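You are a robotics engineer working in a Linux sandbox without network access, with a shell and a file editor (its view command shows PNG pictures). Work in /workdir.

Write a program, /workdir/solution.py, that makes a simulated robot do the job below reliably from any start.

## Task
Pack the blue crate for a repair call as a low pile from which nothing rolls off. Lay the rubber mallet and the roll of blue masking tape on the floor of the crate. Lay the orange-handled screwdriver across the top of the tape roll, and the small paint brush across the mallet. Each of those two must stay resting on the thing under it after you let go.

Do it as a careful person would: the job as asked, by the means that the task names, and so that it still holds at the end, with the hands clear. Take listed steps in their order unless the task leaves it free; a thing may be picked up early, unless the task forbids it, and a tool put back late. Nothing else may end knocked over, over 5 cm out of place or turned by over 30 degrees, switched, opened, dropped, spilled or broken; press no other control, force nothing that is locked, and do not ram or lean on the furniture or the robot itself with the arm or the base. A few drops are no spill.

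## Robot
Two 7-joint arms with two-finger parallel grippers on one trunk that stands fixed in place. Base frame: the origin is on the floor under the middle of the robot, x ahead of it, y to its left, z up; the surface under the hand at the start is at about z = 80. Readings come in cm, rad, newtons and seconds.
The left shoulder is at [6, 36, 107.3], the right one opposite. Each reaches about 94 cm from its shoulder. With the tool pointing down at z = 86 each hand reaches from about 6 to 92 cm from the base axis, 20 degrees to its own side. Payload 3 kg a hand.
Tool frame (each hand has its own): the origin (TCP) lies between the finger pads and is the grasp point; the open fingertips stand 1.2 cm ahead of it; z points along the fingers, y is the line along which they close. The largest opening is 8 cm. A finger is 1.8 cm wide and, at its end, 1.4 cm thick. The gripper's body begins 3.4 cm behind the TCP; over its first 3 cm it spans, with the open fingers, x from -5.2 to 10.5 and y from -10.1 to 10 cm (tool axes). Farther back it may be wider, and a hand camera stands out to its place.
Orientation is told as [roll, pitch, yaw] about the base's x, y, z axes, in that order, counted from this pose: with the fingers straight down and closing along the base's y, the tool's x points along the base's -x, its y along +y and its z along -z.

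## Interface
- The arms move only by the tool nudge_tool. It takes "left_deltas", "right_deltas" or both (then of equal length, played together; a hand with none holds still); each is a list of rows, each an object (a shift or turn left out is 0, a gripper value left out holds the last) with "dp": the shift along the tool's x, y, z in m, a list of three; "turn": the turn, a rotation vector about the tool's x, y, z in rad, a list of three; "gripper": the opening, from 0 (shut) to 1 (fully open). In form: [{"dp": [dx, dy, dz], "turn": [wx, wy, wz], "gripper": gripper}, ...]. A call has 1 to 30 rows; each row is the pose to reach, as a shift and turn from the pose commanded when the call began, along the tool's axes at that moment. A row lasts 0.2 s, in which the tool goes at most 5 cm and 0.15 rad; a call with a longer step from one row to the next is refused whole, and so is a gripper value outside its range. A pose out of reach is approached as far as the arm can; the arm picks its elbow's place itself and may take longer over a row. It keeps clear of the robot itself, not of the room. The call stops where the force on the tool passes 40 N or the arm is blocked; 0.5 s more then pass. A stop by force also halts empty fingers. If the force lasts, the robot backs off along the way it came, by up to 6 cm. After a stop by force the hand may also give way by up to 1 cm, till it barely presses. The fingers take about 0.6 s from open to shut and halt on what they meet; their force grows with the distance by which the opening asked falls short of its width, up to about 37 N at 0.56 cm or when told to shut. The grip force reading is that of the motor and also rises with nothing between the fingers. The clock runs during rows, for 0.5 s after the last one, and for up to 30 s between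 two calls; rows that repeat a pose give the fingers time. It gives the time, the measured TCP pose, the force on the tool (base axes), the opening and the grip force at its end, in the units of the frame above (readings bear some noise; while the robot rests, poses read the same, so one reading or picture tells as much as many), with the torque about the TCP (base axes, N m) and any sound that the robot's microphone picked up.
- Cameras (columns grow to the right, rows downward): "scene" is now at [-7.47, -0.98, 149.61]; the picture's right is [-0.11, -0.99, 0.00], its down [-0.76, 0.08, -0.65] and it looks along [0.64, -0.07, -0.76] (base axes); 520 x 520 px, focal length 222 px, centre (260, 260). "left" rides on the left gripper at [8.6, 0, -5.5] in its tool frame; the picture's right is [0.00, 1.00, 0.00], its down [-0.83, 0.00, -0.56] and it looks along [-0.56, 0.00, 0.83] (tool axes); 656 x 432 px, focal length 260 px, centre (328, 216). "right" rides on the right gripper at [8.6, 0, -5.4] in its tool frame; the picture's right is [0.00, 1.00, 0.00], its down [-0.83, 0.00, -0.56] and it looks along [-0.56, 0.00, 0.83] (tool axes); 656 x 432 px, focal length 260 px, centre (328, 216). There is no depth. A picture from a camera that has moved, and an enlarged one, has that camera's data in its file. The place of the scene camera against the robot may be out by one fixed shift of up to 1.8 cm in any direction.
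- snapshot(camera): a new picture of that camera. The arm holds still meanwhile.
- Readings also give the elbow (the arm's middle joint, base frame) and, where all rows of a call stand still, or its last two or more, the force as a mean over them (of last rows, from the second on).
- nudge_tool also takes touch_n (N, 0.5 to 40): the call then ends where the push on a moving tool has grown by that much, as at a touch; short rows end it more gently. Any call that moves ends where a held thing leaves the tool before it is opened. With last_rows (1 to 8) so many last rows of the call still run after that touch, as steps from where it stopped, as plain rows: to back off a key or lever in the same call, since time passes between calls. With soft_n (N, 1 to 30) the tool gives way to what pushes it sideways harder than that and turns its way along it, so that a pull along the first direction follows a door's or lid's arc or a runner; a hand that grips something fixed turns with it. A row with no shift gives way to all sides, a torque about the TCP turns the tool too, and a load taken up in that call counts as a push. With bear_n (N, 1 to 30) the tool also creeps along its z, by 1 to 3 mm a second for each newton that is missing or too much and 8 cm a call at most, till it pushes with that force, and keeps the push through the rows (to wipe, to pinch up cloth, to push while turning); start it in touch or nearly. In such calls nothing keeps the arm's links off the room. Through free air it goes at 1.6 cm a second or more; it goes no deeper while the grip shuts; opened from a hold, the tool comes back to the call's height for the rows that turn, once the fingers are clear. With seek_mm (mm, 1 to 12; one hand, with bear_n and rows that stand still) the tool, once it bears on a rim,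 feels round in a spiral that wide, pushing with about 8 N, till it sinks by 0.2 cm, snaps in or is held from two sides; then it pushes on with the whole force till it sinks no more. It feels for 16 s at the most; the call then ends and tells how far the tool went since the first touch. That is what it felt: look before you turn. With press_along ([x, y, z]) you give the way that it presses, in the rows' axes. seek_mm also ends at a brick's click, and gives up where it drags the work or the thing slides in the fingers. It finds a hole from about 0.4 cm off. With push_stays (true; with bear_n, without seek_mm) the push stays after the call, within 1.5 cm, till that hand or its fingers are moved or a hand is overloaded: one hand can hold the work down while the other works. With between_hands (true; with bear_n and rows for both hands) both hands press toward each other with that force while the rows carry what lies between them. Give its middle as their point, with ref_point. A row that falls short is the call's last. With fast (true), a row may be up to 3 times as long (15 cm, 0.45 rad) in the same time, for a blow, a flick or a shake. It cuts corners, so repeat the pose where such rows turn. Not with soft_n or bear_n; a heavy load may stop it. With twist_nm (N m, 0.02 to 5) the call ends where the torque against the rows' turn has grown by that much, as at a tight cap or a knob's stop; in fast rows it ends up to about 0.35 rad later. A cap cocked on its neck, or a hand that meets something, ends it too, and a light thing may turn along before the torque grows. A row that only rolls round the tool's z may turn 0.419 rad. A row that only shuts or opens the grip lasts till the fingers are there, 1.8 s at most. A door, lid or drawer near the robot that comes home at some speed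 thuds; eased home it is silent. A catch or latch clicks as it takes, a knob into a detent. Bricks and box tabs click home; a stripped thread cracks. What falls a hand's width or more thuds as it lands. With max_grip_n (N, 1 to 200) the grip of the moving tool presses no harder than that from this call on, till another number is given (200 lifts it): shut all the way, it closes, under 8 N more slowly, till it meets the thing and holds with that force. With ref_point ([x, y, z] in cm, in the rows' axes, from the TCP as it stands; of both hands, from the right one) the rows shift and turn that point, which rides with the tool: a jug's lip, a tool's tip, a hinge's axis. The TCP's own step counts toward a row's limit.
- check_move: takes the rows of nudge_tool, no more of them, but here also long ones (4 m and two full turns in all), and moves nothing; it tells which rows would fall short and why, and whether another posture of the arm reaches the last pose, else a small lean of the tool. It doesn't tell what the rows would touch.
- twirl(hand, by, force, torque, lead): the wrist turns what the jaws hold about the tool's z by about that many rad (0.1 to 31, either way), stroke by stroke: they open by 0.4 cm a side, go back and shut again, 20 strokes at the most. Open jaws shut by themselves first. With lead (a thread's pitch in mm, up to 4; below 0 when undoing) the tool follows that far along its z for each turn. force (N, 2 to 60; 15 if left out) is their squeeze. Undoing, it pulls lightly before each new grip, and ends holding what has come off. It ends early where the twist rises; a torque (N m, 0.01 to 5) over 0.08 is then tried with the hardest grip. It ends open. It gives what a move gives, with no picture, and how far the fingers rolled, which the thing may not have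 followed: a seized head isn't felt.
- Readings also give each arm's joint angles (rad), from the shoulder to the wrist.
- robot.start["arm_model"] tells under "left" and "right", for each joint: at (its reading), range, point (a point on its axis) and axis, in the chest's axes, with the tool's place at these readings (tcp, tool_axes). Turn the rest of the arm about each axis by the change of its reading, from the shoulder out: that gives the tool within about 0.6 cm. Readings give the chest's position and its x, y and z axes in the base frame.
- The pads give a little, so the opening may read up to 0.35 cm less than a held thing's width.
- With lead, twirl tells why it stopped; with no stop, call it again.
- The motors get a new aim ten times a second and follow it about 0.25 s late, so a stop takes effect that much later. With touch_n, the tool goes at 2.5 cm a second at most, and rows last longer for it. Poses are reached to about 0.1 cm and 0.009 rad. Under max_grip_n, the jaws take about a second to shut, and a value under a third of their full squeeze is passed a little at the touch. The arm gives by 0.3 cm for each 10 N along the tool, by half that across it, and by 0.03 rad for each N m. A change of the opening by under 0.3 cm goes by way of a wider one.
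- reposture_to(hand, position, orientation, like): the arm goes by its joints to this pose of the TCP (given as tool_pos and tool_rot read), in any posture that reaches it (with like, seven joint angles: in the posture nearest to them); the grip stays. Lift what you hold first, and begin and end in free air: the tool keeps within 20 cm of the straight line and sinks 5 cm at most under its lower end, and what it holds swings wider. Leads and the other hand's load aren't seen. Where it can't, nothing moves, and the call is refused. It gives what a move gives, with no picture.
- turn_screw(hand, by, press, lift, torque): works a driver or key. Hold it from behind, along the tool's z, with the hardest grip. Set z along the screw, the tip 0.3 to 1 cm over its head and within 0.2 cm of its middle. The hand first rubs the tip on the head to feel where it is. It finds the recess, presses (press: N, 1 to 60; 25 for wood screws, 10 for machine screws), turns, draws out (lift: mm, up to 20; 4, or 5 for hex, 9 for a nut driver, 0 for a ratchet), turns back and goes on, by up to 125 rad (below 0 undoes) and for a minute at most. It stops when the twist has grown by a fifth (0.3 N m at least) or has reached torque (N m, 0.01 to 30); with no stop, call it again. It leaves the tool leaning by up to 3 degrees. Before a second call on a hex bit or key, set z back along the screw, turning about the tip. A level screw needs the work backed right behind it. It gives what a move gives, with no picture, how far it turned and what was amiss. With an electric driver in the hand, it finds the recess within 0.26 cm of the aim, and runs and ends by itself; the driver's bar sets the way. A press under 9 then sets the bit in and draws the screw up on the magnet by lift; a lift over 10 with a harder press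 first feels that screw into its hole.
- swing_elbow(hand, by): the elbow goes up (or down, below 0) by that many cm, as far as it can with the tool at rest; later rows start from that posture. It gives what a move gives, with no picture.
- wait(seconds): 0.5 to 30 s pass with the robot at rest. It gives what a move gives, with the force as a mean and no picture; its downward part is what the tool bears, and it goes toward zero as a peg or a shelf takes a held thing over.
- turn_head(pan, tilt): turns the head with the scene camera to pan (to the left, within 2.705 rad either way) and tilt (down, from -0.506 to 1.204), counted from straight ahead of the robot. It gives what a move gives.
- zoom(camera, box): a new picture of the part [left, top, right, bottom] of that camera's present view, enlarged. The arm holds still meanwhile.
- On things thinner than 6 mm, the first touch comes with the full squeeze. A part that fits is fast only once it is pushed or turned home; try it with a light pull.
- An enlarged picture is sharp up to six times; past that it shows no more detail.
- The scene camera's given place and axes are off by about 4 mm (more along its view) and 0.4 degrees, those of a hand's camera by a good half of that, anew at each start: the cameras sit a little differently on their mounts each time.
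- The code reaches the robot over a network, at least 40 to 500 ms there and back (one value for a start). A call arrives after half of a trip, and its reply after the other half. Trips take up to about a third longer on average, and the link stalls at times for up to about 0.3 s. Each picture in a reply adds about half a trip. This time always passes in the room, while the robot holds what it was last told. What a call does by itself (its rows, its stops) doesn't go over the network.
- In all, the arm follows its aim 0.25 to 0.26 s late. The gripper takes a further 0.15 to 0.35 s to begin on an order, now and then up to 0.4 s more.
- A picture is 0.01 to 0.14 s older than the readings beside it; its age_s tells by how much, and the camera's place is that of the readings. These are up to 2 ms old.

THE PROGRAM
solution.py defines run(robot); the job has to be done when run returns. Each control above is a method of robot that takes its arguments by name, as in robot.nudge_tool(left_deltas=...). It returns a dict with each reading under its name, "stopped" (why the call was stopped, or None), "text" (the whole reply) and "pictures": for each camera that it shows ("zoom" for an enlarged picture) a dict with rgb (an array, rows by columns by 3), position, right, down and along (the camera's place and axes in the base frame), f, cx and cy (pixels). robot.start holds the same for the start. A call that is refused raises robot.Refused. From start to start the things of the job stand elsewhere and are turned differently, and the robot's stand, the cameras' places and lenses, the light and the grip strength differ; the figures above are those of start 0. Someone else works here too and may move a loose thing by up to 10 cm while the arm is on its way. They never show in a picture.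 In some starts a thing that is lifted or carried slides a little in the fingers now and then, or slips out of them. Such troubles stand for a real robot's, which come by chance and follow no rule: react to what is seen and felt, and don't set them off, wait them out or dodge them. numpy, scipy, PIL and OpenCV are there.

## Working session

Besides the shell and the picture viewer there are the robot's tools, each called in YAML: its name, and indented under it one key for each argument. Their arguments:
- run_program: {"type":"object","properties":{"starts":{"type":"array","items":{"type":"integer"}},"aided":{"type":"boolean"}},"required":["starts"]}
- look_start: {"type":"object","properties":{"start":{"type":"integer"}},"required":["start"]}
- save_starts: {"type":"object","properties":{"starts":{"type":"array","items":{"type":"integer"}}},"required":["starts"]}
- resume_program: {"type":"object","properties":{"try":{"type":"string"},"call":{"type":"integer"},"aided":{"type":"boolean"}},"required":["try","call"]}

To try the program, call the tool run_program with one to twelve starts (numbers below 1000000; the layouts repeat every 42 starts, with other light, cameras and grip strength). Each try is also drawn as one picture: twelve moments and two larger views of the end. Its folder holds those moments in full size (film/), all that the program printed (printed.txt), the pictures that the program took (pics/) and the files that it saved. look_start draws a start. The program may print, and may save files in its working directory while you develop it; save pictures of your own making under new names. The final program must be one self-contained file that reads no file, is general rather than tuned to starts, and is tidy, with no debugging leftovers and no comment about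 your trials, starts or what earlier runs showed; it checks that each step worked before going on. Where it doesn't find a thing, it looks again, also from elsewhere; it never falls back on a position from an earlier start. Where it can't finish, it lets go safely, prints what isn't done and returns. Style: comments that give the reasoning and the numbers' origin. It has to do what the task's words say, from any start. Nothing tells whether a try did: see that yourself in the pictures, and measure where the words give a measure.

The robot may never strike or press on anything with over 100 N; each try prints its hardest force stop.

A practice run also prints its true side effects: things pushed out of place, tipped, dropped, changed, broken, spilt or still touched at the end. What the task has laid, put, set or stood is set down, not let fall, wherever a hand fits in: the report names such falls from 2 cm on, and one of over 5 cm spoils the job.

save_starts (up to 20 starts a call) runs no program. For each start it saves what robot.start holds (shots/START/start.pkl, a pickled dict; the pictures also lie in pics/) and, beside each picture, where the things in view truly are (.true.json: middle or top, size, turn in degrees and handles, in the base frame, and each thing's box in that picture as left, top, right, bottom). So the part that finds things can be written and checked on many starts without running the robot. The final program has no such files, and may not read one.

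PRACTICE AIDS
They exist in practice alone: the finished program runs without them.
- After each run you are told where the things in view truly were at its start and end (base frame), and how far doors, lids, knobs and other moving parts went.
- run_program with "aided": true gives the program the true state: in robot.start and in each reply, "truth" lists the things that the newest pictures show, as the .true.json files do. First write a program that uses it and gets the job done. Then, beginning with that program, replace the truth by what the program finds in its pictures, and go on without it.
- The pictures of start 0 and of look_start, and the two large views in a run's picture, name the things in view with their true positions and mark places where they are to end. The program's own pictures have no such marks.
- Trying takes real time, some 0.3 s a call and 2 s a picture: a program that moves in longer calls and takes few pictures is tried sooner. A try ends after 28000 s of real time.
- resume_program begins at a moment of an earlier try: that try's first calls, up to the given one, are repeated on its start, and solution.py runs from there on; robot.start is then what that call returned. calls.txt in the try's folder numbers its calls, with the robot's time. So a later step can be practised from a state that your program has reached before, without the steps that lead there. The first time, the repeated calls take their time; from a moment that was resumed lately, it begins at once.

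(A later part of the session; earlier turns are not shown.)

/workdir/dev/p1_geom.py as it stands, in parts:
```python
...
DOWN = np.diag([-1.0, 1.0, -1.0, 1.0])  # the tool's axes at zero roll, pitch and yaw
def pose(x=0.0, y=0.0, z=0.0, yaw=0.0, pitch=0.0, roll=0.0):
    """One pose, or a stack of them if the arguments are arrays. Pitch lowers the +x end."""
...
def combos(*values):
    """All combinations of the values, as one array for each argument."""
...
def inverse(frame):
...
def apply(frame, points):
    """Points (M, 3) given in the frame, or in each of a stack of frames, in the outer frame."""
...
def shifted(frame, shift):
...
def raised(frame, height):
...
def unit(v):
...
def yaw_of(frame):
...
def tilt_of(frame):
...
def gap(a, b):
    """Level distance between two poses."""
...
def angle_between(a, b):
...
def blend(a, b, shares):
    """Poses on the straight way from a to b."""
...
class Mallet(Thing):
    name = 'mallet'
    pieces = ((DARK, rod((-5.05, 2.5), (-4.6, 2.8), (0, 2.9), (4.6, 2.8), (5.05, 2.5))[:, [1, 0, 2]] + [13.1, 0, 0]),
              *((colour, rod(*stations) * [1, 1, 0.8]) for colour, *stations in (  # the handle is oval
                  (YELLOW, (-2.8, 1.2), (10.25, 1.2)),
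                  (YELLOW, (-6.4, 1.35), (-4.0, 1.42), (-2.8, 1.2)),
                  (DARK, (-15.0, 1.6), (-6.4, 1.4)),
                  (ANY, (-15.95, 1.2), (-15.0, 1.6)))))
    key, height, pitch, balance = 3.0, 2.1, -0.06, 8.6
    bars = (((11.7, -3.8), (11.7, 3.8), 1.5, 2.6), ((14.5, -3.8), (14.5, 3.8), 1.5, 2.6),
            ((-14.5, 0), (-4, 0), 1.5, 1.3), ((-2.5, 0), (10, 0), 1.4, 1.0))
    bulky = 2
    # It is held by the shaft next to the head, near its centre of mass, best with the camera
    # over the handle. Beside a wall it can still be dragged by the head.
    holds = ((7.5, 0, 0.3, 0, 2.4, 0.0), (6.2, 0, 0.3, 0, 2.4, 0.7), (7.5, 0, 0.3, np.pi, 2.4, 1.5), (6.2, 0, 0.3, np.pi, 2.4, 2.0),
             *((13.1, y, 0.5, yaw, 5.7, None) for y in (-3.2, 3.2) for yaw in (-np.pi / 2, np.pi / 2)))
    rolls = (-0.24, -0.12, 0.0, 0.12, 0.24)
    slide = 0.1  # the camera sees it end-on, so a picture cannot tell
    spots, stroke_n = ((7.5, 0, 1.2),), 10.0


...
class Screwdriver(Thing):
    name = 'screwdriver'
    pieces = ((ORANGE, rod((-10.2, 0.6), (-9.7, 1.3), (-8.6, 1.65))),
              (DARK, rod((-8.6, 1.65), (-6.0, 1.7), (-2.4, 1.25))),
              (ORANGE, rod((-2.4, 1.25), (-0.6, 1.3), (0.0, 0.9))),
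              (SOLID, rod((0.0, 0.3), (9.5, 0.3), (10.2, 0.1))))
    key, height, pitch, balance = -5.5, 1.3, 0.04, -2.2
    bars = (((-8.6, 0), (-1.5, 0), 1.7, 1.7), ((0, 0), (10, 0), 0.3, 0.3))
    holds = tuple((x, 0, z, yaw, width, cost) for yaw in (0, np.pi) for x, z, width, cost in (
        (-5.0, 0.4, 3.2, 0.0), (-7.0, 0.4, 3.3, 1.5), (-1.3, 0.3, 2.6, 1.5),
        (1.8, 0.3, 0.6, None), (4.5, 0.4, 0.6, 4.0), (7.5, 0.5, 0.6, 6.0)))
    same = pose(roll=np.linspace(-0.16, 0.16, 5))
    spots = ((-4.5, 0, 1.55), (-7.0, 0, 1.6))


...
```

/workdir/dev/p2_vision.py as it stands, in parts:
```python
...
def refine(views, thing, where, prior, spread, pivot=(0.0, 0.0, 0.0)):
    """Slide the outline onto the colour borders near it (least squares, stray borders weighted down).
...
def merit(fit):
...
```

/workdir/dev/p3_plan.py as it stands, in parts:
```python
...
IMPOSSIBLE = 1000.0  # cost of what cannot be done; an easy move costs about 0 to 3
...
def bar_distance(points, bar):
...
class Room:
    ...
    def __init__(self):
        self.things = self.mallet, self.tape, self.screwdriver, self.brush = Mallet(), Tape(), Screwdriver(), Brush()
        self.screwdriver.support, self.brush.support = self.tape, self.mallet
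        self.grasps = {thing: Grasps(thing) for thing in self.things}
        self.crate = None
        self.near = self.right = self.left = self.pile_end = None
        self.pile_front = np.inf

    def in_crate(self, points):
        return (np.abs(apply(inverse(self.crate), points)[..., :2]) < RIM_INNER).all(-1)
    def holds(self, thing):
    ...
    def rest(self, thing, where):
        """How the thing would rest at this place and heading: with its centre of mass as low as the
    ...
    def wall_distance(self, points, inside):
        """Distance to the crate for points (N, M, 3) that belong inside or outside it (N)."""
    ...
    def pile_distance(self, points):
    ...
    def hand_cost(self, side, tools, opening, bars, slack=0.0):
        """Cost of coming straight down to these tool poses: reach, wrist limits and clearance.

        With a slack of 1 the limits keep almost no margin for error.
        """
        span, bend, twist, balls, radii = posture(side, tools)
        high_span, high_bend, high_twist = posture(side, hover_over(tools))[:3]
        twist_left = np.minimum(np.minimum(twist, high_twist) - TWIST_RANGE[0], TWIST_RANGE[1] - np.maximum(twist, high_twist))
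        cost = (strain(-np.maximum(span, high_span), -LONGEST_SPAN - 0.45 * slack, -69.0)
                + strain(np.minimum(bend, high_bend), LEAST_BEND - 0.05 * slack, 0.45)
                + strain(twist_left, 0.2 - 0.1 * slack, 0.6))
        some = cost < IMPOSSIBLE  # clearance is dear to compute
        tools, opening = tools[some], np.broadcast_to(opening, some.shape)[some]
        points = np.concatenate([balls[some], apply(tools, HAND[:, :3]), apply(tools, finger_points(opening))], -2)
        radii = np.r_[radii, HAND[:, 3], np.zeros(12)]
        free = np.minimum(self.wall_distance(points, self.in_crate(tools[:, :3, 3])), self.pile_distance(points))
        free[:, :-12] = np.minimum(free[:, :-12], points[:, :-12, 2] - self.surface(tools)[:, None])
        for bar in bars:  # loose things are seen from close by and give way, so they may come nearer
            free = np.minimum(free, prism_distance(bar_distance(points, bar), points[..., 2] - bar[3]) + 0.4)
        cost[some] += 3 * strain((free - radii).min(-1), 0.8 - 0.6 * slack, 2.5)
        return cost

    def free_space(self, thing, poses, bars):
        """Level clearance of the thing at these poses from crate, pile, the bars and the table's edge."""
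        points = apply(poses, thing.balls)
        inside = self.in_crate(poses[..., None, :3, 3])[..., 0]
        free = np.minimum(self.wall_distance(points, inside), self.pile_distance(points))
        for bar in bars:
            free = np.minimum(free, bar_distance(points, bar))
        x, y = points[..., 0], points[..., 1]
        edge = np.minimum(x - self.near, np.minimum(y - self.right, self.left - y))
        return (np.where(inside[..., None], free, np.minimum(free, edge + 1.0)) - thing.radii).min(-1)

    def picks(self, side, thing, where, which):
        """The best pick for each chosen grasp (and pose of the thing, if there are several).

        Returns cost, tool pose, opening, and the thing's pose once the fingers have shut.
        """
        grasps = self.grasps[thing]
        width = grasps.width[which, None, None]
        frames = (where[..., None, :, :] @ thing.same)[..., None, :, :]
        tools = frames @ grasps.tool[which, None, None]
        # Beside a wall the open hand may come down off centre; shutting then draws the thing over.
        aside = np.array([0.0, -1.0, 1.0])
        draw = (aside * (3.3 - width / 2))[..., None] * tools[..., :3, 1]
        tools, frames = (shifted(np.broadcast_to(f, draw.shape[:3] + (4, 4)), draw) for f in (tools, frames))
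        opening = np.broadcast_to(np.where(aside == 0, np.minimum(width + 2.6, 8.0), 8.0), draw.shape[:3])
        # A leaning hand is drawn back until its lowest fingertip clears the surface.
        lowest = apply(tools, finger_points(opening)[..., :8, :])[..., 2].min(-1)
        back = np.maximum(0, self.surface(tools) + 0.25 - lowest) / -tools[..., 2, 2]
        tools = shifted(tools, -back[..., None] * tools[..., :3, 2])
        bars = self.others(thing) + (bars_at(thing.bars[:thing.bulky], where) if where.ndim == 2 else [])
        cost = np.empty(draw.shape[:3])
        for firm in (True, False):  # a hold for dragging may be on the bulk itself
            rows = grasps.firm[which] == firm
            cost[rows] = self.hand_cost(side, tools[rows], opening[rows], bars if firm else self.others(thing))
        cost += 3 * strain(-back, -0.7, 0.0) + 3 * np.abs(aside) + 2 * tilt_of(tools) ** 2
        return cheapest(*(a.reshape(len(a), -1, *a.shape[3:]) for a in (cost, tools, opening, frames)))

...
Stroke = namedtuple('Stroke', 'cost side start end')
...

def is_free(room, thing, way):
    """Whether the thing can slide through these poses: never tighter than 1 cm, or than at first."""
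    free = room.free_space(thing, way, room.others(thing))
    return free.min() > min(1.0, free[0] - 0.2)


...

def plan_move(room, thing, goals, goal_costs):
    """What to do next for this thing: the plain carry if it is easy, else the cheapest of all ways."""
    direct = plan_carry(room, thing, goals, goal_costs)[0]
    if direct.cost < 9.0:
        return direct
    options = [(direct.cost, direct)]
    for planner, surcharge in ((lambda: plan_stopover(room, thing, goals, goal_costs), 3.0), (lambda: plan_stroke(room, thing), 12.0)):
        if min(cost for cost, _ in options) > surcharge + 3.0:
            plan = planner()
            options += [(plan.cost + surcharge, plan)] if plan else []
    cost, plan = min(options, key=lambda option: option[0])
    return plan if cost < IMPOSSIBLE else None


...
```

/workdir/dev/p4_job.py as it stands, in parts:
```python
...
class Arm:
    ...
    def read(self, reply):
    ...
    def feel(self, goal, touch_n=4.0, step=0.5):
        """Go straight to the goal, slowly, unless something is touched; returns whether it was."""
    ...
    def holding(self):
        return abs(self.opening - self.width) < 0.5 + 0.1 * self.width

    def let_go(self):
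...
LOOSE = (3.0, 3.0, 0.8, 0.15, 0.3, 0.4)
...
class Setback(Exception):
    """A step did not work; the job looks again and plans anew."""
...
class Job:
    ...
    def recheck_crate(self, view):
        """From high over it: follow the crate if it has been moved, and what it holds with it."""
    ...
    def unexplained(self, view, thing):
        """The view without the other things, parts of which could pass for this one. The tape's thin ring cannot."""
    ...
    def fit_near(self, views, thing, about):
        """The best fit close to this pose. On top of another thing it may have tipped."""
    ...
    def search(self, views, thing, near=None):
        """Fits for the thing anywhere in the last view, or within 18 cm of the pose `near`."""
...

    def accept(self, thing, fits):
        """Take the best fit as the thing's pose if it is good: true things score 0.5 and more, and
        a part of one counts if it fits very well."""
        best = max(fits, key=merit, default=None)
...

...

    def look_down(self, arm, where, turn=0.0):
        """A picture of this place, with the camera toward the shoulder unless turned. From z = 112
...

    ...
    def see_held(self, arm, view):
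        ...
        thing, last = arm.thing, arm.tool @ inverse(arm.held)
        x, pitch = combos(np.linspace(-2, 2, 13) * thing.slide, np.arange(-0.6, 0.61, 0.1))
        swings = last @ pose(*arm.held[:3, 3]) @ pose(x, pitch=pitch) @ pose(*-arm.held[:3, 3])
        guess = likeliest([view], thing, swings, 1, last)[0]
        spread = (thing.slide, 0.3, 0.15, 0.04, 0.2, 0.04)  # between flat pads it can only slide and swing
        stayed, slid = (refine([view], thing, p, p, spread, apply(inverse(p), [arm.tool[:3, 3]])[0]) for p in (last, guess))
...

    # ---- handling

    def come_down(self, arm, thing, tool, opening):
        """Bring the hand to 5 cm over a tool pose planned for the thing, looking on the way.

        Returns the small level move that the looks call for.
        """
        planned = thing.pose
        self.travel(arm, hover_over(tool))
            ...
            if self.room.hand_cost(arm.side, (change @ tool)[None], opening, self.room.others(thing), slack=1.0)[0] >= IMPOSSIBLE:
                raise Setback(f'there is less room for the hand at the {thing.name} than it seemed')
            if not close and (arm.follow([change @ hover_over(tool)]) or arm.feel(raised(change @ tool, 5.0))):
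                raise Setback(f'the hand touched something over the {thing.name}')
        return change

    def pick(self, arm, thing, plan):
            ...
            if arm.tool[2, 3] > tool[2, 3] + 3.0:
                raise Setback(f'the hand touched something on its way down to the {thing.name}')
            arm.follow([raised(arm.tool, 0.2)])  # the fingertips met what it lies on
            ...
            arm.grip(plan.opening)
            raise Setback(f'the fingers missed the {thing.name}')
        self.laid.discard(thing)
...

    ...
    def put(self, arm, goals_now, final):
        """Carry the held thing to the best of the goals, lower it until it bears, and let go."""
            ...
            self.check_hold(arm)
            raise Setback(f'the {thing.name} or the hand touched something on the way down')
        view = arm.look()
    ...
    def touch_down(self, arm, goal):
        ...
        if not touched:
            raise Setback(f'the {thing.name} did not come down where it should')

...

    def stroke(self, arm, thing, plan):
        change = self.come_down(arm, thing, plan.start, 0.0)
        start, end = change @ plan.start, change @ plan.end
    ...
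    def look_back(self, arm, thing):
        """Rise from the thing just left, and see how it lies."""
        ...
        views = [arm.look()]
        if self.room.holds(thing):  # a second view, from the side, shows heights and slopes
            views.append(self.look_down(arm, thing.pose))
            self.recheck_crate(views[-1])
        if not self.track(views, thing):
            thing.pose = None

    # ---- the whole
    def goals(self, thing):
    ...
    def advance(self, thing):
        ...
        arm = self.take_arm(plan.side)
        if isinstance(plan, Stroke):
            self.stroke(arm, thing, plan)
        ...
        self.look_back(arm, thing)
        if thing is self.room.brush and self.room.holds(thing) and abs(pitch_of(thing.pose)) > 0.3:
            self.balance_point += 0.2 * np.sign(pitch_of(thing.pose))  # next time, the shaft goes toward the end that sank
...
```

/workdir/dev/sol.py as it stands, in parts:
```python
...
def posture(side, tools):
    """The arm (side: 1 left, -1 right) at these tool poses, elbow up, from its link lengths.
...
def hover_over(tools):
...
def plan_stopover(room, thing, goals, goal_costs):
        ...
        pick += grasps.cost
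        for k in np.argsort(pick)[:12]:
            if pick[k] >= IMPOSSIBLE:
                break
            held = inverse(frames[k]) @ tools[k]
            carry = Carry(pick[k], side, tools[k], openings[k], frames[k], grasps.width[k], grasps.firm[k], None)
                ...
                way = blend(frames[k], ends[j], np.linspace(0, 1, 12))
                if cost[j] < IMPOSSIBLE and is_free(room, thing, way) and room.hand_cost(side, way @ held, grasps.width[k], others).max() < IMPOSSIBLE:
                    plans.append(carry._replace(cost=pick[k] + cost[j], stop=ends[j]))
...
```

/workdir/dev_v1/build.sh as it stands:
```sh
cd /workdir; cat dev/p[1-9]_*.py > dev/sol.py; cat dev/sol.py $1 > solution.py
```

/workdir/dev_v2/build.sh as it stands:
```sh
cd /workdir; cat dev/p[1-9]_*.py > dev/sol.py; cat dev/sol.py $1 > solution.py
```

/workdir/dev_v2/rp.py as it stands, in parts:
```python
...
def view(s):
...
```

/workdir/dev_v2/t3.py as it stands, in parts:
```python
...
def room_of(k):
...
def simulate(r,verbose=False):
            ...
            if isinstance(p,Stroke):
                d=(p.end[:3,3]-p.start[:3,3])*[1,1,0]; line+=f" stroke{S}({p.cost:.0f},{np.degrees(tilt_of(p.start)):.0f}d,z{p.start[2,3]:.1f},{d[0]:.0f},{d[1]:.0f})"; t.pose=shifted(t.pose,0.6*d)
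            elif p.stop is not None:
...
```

View /workdir/dev/o.png

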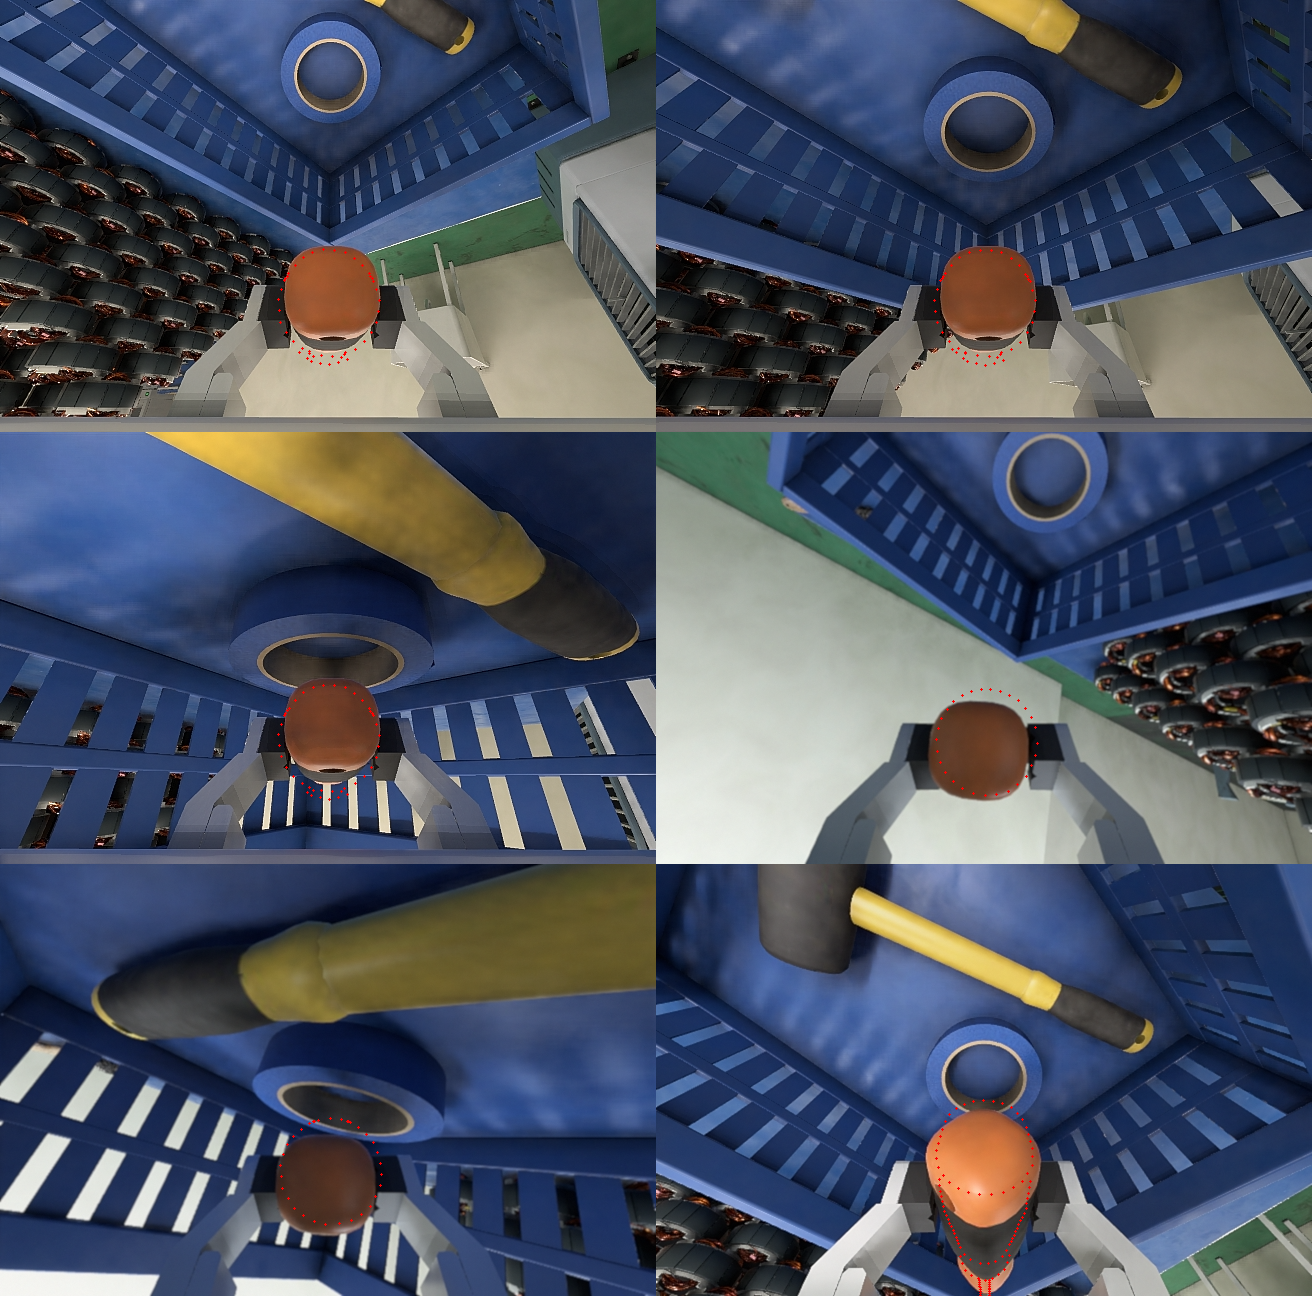

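```bash
cd /workdir/dev; cat > ed.py <<'E'
def sub(f,a,b):
    s=open(f).read(); assert s.count(a)==1,(f,a,s.count(a)); open(f,'w').write(s.replace(a,b))
def between(f,a,b,new):
    s=open(f).read(); i=s.index(a); k=s.index(b,i); open(f,'w').write(s[:i]+new+s[k:])
g,v,p,j='p1_geom.py','p2_vision.py','p3_plan.py','p4_job.py'
E
python - <<'E'
from ed import *
sub(g,"(1.8, 0.3, 0.6, None), (4.5, 0.4, 0.6, 4.0), (7.5, 0.5, 0.6, 6.0)))","(1.8, 0.3, 0.55, None), (4.5, 0.3, 0.55, None), (7.5, 0.4, 0.55, None)))")
sub(p,'''        self.pile_front = np.inf
''','''        self.pile_front = np.inf
        self.failures = []  # tool poses at which something went wrong
''')
sub(p,'''        some = cost < IMPOSSIBLE  #''','''        for failure in self.failures:  # so that the next try differs
            cost += 4.0 * ((gap(tools, failure) < 1.5) & (angle_between(tools, failure) < 0.2))
        some = cost < IMPOSSIBLE  #''')
between(p,"    def free_space(self","    def picks(",'''    def free_space(self, thing, poses, bars, walls=True):
        """Level clearance of the thing at these poses from crate, pile, the bars and the table's edge."""
        points = apply(poses, thing.balls)
        inside = self.in_crate(poses[..., None, :3, 3])[..., 0]
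        free = self.pile_distance(points)
        if walls:
            free = np.minimum(free, self.wall_distance(points, inside))
        for bar in bars:
            free = np.minimum(free, bar_distance(points, bar))
        x, y = points[..., 0], points[..., 1]
        edge = np.minimum(x - self.near, np.minimum(y - self.right, self.left - y))
        return (np.where(inside[..., None], free, np.minimum(free, edge + 1.0)) - thing.radii).min(-1)

''')
between(p,"def is_free(","def plan_move(",'''def is_free(room, thing, way, walls=True):
    """Whether the thing can slide through these poses: never tighter than 1 cm, or than at first."""
    free = room.free_space(thing, way, room.others(thing), walls)
    return free.min() > min(1.0, free[0] - 0.2)


def plan_stroke(room, thing):
    """A stroke of the shut fingertips that brings the thing nearer or off a wall, or None."""
    def awkwardness(poses):  # an upright hand reaches 80 cm and is 10 cm wide to each side
        points = apply(poses, [(thing.holds[0][0], 0, 0)])
        reach = np.hypot(points[..., 0, 0] - 6.0, np.abs(points[..., 0, 1]) - 36.0)
        wall = room.wall_distance(points, room.in_crate(points)[..., 0])[..., 0]
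        return np.maximum(0, reach - 76.0) + 0.6 * np.maximum(0, 13.0 - wall)

    # The screwdriver's rubber sticks to the table, so it is rolled instead, by a quarter turn onto its
    # next flat; if its tip meets a wall it just swings round.
    rolling = thing is room.screwdriver
    bearing, length = (combos(yaw_of(thing.pose) + np.array([-0.5, 0.5]) * np.pi, (3.8,)) if rolling
                       else combos(np.arange(16) * np.pi / 8, (3.0, 6.0)))
    shifts = np.c_[np.cos(bearing), np.sin(bearing), 0 * bearing] * length[:, None]
    ends = shifted(np.tile(thing.pose, (len(shifts), 1, 1)), shifts)
    gains = awkwardness(thing.pose) - awkwardness(ends)
    useful = [k for k in np.argsort(-gains) if gains[k] > 0.4
              and is_free(room, thing, blend(thing.pose, ends[k], np.linspace(0, 1, 5)), walls=not rolling)]
    # The hand may lean any way, and straighten up as it goes.
    yaw, toward, lean, ease = combos(np.arange(8) * np.pi / 4, np.arange(16) * np.pi / 8, np.linspace(0, 0.84, 8), (1.0, 0.7))
    hands = [pose(yaw=toward, pitch=-angle) @ pose(yaw=yaw - toward) @ DOWN for angle in (lean, lean * ease)]
    for hand in hands:  # put the fingertips' lowest point at the origin
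        tip = np.c_[np.clip(-hand[:, 2, :2] / 0.2, -1, 1) * [0.9, 1.4], np.full(len(hand), 1.2)]
        hand[:, :3, 3] = -np.einsum('nij,nj->ni', hand[:, :3, :3], tip)
    side = 1 if thing.pose[1, 3] > 0 else -1
    plans, others, surface = [], room.others(thing), room.surface(thing.pose)
    for k in useful[:8]:
        way = unit(shifts[k])
        # Fingertips on the table behind the thing rake it along surely; on top of it they need friction.
        across = np.cross(thing.pose[:3, 0], way)[2] ** 2 > 0.45 or thing is room.tape
        starts = ((3.4, True, 0.0), (0.9, False, 2.0), (0.2, False, 3.0))[1 if rolling else 0 if across else 2:]
        for spot, (behind, low, extra) in itertools.product(apply(thing.pose, thing.spots), starts):
            if thing is room.tape and (spot - thing.pose[:3, 3]) @ way < 4.4:
                continue
            start = np.r_[(spot - behind * way)[:2], surface + 0.4 if low else spot[2] - 0.3]
            tools = shifted(hands[0], start), shifted(hands[1], start + shifts[k] + behind * way / 2)
            cost = sum(room.hand_cost(side, tool, 0.0, others, slack=0.8) for tool in tools) + 2 * lean ** 2 + (1 - ease)
            j = np.argmin(cost)
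            plans.append(Stroke(cost[j] + extra + 0.7 * (gains.max() - gains[k]), side, tools[0][j], tools[1][j]))
    return min(plans, key=lambda plan: plan.cost, default=None)


''')
sub(j,"return abs(self.opening - self.width) < 0.5 + 0.1 * self.width","return abs(self.opening - self.width) < min(0.5 + 0.1 * self.width, 0.55 * self.width)")
between(j,"    def accept(self","    def look_down(",'''    def accept(self, thing, fits, least=0.42):
        """Take the best fit as the thing's pose if it is good; in full view true things score 0.5 and more."""
        best = max(fits, key=merit, default=None)
        good = best is not None and best.quality > 0.45 and merit(best) > least
        if good:
            thing.pose = best.pose
        return good

    def track(self, views, thing):
        """Find the thing near where it is thought to be; returns False if the views show that it is gone."""
        views = [self.unexplained(view, thing) for view in views]
        best = self.fit_near(views, thing, thing.pose)
        if best.share < (0.35 if best.quality > 0.62 else 0.15):  # too little is in view to know better
            return True
        if best.quality < 0.62:
            # It may have been moved, or lean against something; either must fit clearly better.
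            moved = [fit for fit in self.search(views, thing, thing.pose) if merit(fit) > max(merit(best) + 0.05, 0.42)]
            best = max([best] + moved, key=merit)
            aslant = refine(views, thing, best.pose, best.pose, LOOSE)
            sunk = aslant.pose[2, 3] < self.room.rest(thing, aslant.pose)[2, 3] - 0.7
            best = aslant if aslant.quality > best.quality + 0.12 and not sunk else best
        return self.accept(thing, [best], 0.28)

''')
sub(j,'''        x, pitch = combos(np.linspace(-2, 2, 13) * thing.slide,''','''        sideways = np.linalg.norm(np.cross(unit(view.eye - arm.tool[:3, 3]), last[:3, 0]))
        slide = thing.slide * np.clip((sideways - 0.3) / 0.2, 0.1, 1.0)  # seen end-on, a slide does not show
        x, pitch = combos(np.linspace(-2, 2, 13) * slide,''')
sub(j,"spread = (thing.slide,","spread = (slide,")
sub(g,"slide = 0.1  # the camera sees it end-on, so a picture cannot tell","slide = 0.1  # the fingers hide its head, so a picture cannot tell")
sub(j,'''    # ---- handling

''','''    # ---- handling

    def failure(self, tool, reason):
        """A setback that is put down to this tool pose."""
        self.room.failures.append(tool)
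        return Setback(reason)

''')
sub(j,"raise Setback(f'there is less room","raise self.failure(tool, f'there is less room")
sub(j,"""                raise Setback(f'the hand touched something over the {thing.name}')
        return change""","""                raise self.failure(tool, f'the hand touched something over the {thing.name}')
        return change""")
sub(j,"raise Setback(f'the hand touched something on its way down","raise self.failure(tool, f'the hand touched something on its way down")
sub(j,"raise Setback(f'the fingers missed","raise self.failure(tool, f'the fingers missed")
sub(j,"raise Setback(f'the {thing.name} or the hand touched","raise self.failure(tool, f'the {thing.name} or the hand touched")
sub(j,"raise Setback(f'the {thing.name} did not come down","raise self.failure(tool, f'the {thing.name} did not come down")
sub(j,"raise Setback(f'the hand touched something over the {thing.name}')","raise self.failure(start, f'the hand touched something over the {thing.name}')")
sub(j,'''    def stroke(self, arm, thing, plan):
''','''    def drag(self, arm, stop):
        """Slide the held thing over the surface to the stop, or until it meets something, and let go."""
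        thing = arm.thing
        arm.feel(raised(stop @ arm.held, 0.1), 12.0)
        thing.pose = arm.tool @ inverse(arm.held)
        arm.let_go()

    def stroke(self, arm, thing, plan):
''')
sub(j,'''        if self.room.holds(thing):  # a second view, from the side, shows heights and slopes
            views.append(self.look_down(arm, thing.pose))
            self.recheck_crate(views[-1])
''','''        if self.room.holds(thing):  # a second view, from the side, shows heights and slopes
            views.append(self.look_down(arm, thing.pose))
            self.recheck_crate(views[-1])
        elif tilt_of(arm.tool) > 0.3:  # a leaning hand looks past it
            views = [self.look_down(arm, thing.pose)]
''')
between(j,"        if isinstance(plan, Stroke):","        if thing is self.room.brush and self.room.holds",'''        before = thing.pose
        if isinstance(plan, Stroke):
            self.stroke(arm, thing, plan)
        else:
            self.pick(arm, thing, plan)
            if plan.stop is None:
                self.put(arm, lambda: self.goals(thing), final=True)
                self.laid.add(thing)
                self.layings[thing] += 1
            elif plan.firm:
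                self.put(arm, lambda: (plan.stop[None], np.zeros(1)), final=False)
            else:
                self.drag(arm, plan.stop)
        self.look_back(arm, thing)
        if isinstance(plan, Stroke) and thing.pose is not None and gap(thing.pose, before) < 0.7:
            raise self.failure(plan.start, f'the {thing.name} did not follow the stroke')
''')
E
bash build.sh dev/hook.py; sed -i 's/t.pose=shifted(t.pose,0.6\*d)/t.pose=shifted(t.pose,0.55*d)/' t3.py; python t3.py
```

```text
0 (-1, 1) | mal strokeL(2,21d,z81.9,-3,3) L(8,10d*) | tap L(0,0d) | scr R(5,28d) | bru strokeR(1,28d,z81.9,3,-7) R(5,0d*) 5.0
1 (1, 1) | mal liftL(3,7d->66,16,153) R(1,7d) | tap L(1,7d) | scr R(1,14d) | bru R(1,7d) 1.0
2 (-1, -1) | mal L(2,7d) | tap L(0,0d) | scr R(0,5d) | bru R(1,0d) 1.1
3 (1, 1) | mal L(2,15d) | tap L(0,0d) | scr R(2,8d) | bru R(1,0d) 1.2
4 (-1, -1) | mal liftL(2,7d->70,12,-180) R(1,7d) | tap L(1,7d) | scr R(3,9d) | bru R(1,0d) 1.1
5 (-1, 1) | mal L(2,14d) | tap L(1,7d) | scr NONE | bru R(1,0d) 1.6
6 (-1, 1) | mal R(2,7d) | tap L(1,0d) | scr NONE | bru R(1,0d) 1.5
7 (-1, -1) | mal R(2,7d) | tap R(4,7d*) | scr R(2,8d) | bru R(1,0d) 0.9
8 (1, 1) | mal R(2,0d) | tap L(0,0d) | scr dragR(3,0d->70,-48,-21) R(0,0d) | bru R(1,0d) 1.9
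9 (-1, -1) | mal liftL(3,7d->70,12,-67) R(1,7d) | tap R(0,7d) | scr NONE | bru R(1,0d) 1.5
10 (1, -1) | mal R(2,10d) | tap L(4,21d) | scr R(9,9d*) | bru R(1,0d) 1.9
11 (-1, -1) | mal L(1,7d) | tap L(0,0d) | scr R(1,8d) | bru R(1,0d) 1.1
12 (-1, -1) | mal L(4,22d) | tap L(1,7d) | scr R(0,0d) | bru R(1,0d) 1.0
13 (-1, -1) | mal L(1,15d) | tap L(0,0d) | scr strokeR(6,41d,z84.9,-4,-0) strokeR(4,41d,z84.9,-4,-1) R(10,9d*) | bru R(1,0d) 3.5
14 (1, 1) | mal liftL(4,0d->59,12,86) R(1,7d) | tap liftL(3,21d->63,20,10) R(0,7d) | scr strokeR(2,21d,z84.5,1,-4) R(6,16d) | bru R(1,0d) 1.4
15 (-1, 1) | mal R(1,0d) | tap L(1,7d) | scr R(1,8d) | bru R(1,0d) 1.2
16 (1, -1) | mal R(5,0d*) | tap L(1,7d) | scr R(7,9d*) | bru R(1,0d) 1.0
17 (-1, -1) | mal liftL(6,15d->67,20,-122) R(2,7d) | tap L(1,7d) | scr dragR(6,14d->79,-40,-146) R(1,8d) | bru R(1,0d) 1.8
18 (1, 1) | mal L(1,7d) | tap L(3,28d) | scr R(3,14d) | bru R(3,0d) 1.0
19 (1, 1) | mal L(3,19d) | tap L(0,0d) | scr dragR(4,7d->66,-44,-135) R(0,8d) | bru R(1,0d) 1.7
```

```bash
cd /workdir/dev; python - <<'E'
from ed import *
sub(g,"(1.8, 0.3, 0.55, None), (4.5, 0.3, 0.55, None), (7.5, 0.4, 0.55, None)))","*((x, 0.3, 0.55, cost) for x in (1.8, 4.5, 7.5) for cost in (None, 3.0 + x / 2))))")
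between(p,"    def free_space(self","    def picks(",'''    def free_space(self, thing, poses, bars, thin=0.0):
        """Level clearance of the thing at these poses from crate, pile, the bars and the table's edge.

        Its parts with a radius under `thin` are left out.
        """
        points = apply(poses, thing.balls)
        inside = self.in_crate(poses[..., None, :3, 3])[..., 0]
        free = np.minimum(self.wall_distance(points, inside), self.pile_distance(points))
        for bar in bars:
            free = np.minimum(free, bar_distance(points, bar))
        x, y = points[..., 0], points[..., 1]
        edge = np.minimum(x - self.near, np.minimum(y - self.right, self.left - y))
        free = np.where(inside[..., None], free, np.minimum(free, edge + 1.0))
        return (free - thing.radii)[..., thing.radii > thin].min(-1)

''')
sub(p,"def is_free(room, thing, way, walls=True):","def is_free(room, thing, way, thin=0.0):")
sub(p,"room.others(thing), walls)","room.others(thing), thin)")
sub(p,"np.linspace(0, 1, 5)), walls=not rolling)]","np.linspace(0, 1, 5)), thin=0.5)]")
sub(p,"next flat; if its tip meets a wall it just swings round.","next flat; if its thin shaft meets something it just swings round.")
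sub(p,'''        for k in np.argsort(pick)[:12]:
            if pick[k] >= IMPOSSIBLE:
                break
''','''        order = np.argsort(pick)[:np.sum(pick < IMPOSSIBLE)]
        for k in (*order[grasps.firm[order]][:12], *order[~grasps.firm[order]][:8]):
''')
E
bash build.sh dev/hook.py; cat > t13.py <<'E'
from t3 import *
for k in (5,6,9,13,14,17,19,8):
    t0=time.time(); ok,line,_=simulate(room_of(k)); print(k,line,round(time.time()-t0,1),flush=True)
E
python t13.py
```

```text
5 (-1, 1) | mal L(2,14d) | tap L(1,7d) | scr strokeR(5,28d,z84.6,-4,-2) R(7,9d) | bru R(2,7d) 2.3
6 (-1, 1) | mal R(2,7d) | tap L(1,0d) | scr NONE | bru R(1,0d) 1.9
9 (-1, -1) | mal liftL(3,7d->70,12,-67) R(1,7d) | tap R(0,7d) | scr liftR(10,21d->62,8,-178) R(0,0d) | bru R(1,0d) 2.2
13 (-1, -1) | mal L(1,15d) | tap L(0,0d) | scr strokeR(6,41d,z84.9,-4,-0) strokeR(4,41d,z84.9,-4,-1) R(10,9d*) | bru R(1,0d) 4.5
14 (1, 1) | mal liftL(4,0d->59,12,86) R(1,7d) | tap liftL(3,21d->63,20,10) R(0,7d) | scr strokeR(2,21d,z84.5,1,-4) R(6,16d) | bru R(1,0d) 1.9
17 (-1, -1) | mal liftL(6,15d->67,20,-122) R(2,7d) | tap L(1,7d) | scr dragR(7,14d->79,-40,-146) R(1,8d) | bru R(1,0d) 2.5
19 (1, 1) | mal L(3,19d) | tap L(0,0d) | scr dragR(5,7d->66,-44,-135) R(0,8d) | bru R(1,0d) 2.7
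8 (1, 1) | mal R(2,0d) | tap L(0,0d) | scr dragR(3,7d->70,-48,-21) R(0,0d) | bru R(1,0d) 2.7
```

```bash
cd /workdir/dev; cat > t14.py <<'E'
from t3 import *
r=room_of(6); t=r.screwdriver
s=plan_stroke(r,t); print(s and s.cost)
for T in (s.start,s.end):
    print(T[:3,3],np.degrees(tilt_of(T)),[np.round(x,2) for x in posture(-1,T)[:3]],np.round(posture(-1,hover_over(T))[:3],2), r.hand_cost(-1,T[None],0.0,r.others(t),0.8))
print(apply(t.pose,t.spots))
E
python t14.py
```

```text
NoneTraceback (most recent call last):
  File "/workdir/dev/t14.py", line 4, in <module>
    for T in (s.start,s.end):
              ^^^^^^^
AttributeError: 'NoneType' object has no attribute 'start'
```

```bash
cd /workdir/dev; python - <<'E'
from ed import *
sub(p,"def is_free(room, thing, way, thin=0.0):","def is_free(room, thing, way, bars, thin=0.0):")
sub(p,"room.free_space(thing, way, room.others(thing), thin)","room.free_space(thing, way, bars, thin)")
sub(p,"is_free(room, thing, way) and","is_free(room, thing, way, others) and")
sub(p,'''    ends = shifted(np.tile(thing.pose, (len(shifts), 1, 1)), shifts)
    gains = awkwardness(thing.pose) - awkwardness(ends)
    useful = [k for k in np.argsort(-gains) if gains[k] > 0.4
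              and is_free(room, thing, blend(thing.pose, ends[k], np.linspace(0, 1, 5)), thin=0.5)]
''','''    ways = np.array([blend(thing.pose, shifted(thing.pose, shift), np.linspace(0, 1, 5)) for shift in shifts])
    gains = awkwardness(thing.pose) - awkwardness(ways[:, -1])
    useful = [k for k in np.argsort(-gains) if gains[k] > 0.4 and is_free(room, thing, ways[k], [], thin=0.5)]
''')
sub(p,'''        way = unit(shifts[k])
''','''        way = unit(shifts[k])
        price = 0.7 * (gains.max() - gains[k]) + 6.0 * (not is_free(room, thing, ways[k], others))  # loose things give way
''')
sub(p,"cost[j] + extra + 0.7 * (gains.max() - gains[k]), side","cost[j] + extra + price, side")
sub(p,"for k in useful[:8]:","for k in useful[:10]:")
E
bash build.sh dev/hook.py; python t14.py; python t3.py
```

```text
12.249242206293713
[ 95.40911008 -51.50460759  84.697713  ] 48.128454790989146 [np.float64(71.35), np.float64(0.21), np.float64(-2.9)] [69.86  0.32 -2.95] [1.32824109]
[ 92.01282233 -50.86709536  84.63551758] 33.68991835369241 [np.float64(69.53), np.float64(0.4), np.float64(-3.07)] [68.92  0.59 -3.15] [0.20980111]
[[ 96.07803286 -48.13751436  83.02871217]
 [ 95.55908511 -50.57897155  83.17864551]]
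0 (-1, 1) | mal liftL(12,15d*->58,-8,60) R(1,0d) | tap L(0,0d) | scr R(5,28d) | bru strokeR(1,28d,z81.9,3,-7) R(5,0d*) 5.1
1 (1, 1) | mal liftL(3,7d->66,16,153) R(1,7d) | tap L(1,7d) | scr R(1,14d) | bru R(1,7d) 1.8
2 (-1, -1) | mal L(2,7d) | tap L(0,0d) | scr R(0,5d) | bru R(1,0d) 1.9
3 (1, 1) | mal L(2,15d) | tap L(0,0d) | scr R(2,8d) | bru R(1,0d) 2.0
4 (-1, -1) | mal liftL(2,7d->70,12,-180) R(1,7d) | tap L(1,7d) | scr R(3,9d) | bru R(1,0d) 1.4
5 (-1, 1) | mal L(2,14d) | tap L(1,7d) | scr strokeR(11,28d,z84.6,-4,-2) R(7,9d) | bru R(2,7d) 2.2
6 (-1, 1) | mal R(2,7d) | tap L(1,0d) | scr strokeR(12,48d,z84.7,-3,1) strokeR(10,41d,z84.7,-4,1) strokeR(9,28d,z84.4,-4,1) strokeR(9,28d,z84.4,-4,1) R(4,9d) | bru R(1,0d) 4.5
7 (-1, -1) | mal R(2,7d) | tap R(4,7d*) | scr R(2,8d) | bru R(1,0d) 1.0
8 (1, 1) | mal R(2,0d) | tap L(0,0d) | scr dragR(3,7d->70,-48,-21) R(0,0d) | bru R(1,0d) 2.7
9 (-1, -1) | mal liftL(3,7d->70,12,-67) R(1,7d) | tap R(0,7d) | scr liftR(10,21d->62,8,-178) R(0,0d) | bru R(1,0d) 2.5
10 (1, -1) | mal R(2,10d) | tap L(4,21d) | scr R(9,9d*) | bru R(1,0d) 2.9
11 (-1, -1) | mal L(1,7d) | tap L(0,0d) | scr R(1,8d) | bru R(1,0d) 1.7
12 (-1, -1) | mal L(4,22d) | tap L(1,7d) | scr R(0,0d) | bru R(1,0d) 1.4
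13 (-1, -1) | mal L(1,15d) | tap L(0,0d) | scr strokeR(12,41d,z84.9,-4,-0) strokeR(10,41d,z84.9,-4,-1) R(10,9d*) | bru R(1,0d) 4.6
14 (1, 1) | mal liftL(4,0d->59,12,86) R(1,7d) | tap liftL(3,21d->63,20,10) R(0,7d) | scr strokeR(2,21d,z84.5,1,-4) R(6,16d) | bru R(1,0d) 1.7
15 (-1, 1) | mal R(1,0d) | tap L(1,7d) | scr R(1,8d) | bru R(1,0d) 1.8
16 (1, -1) | mal R(5,0d*) | tap L(1,7d) | scr R(7,9d*) | bru R(1,0d) 1.8
17 (-1, -1) | mal liftL(6,15d->67,20,-122) R(2,7d) | tap L(1,7d) | scr dragR(7,14d->79,-40,-146) R(1,8d) | bru R(1,0d) 2.9
18 (1, 1) | mal L(1,7d) | tap L(3,28d) | scr R(3,14d) | bru R(3,0d) 1.8
19 (1, 1) | mal L(3,19d) | tap L(0,0d) | scr dragR(5,7d->66,-44,-135) R(0,8d) | bru R(1,0d) 3.1
```

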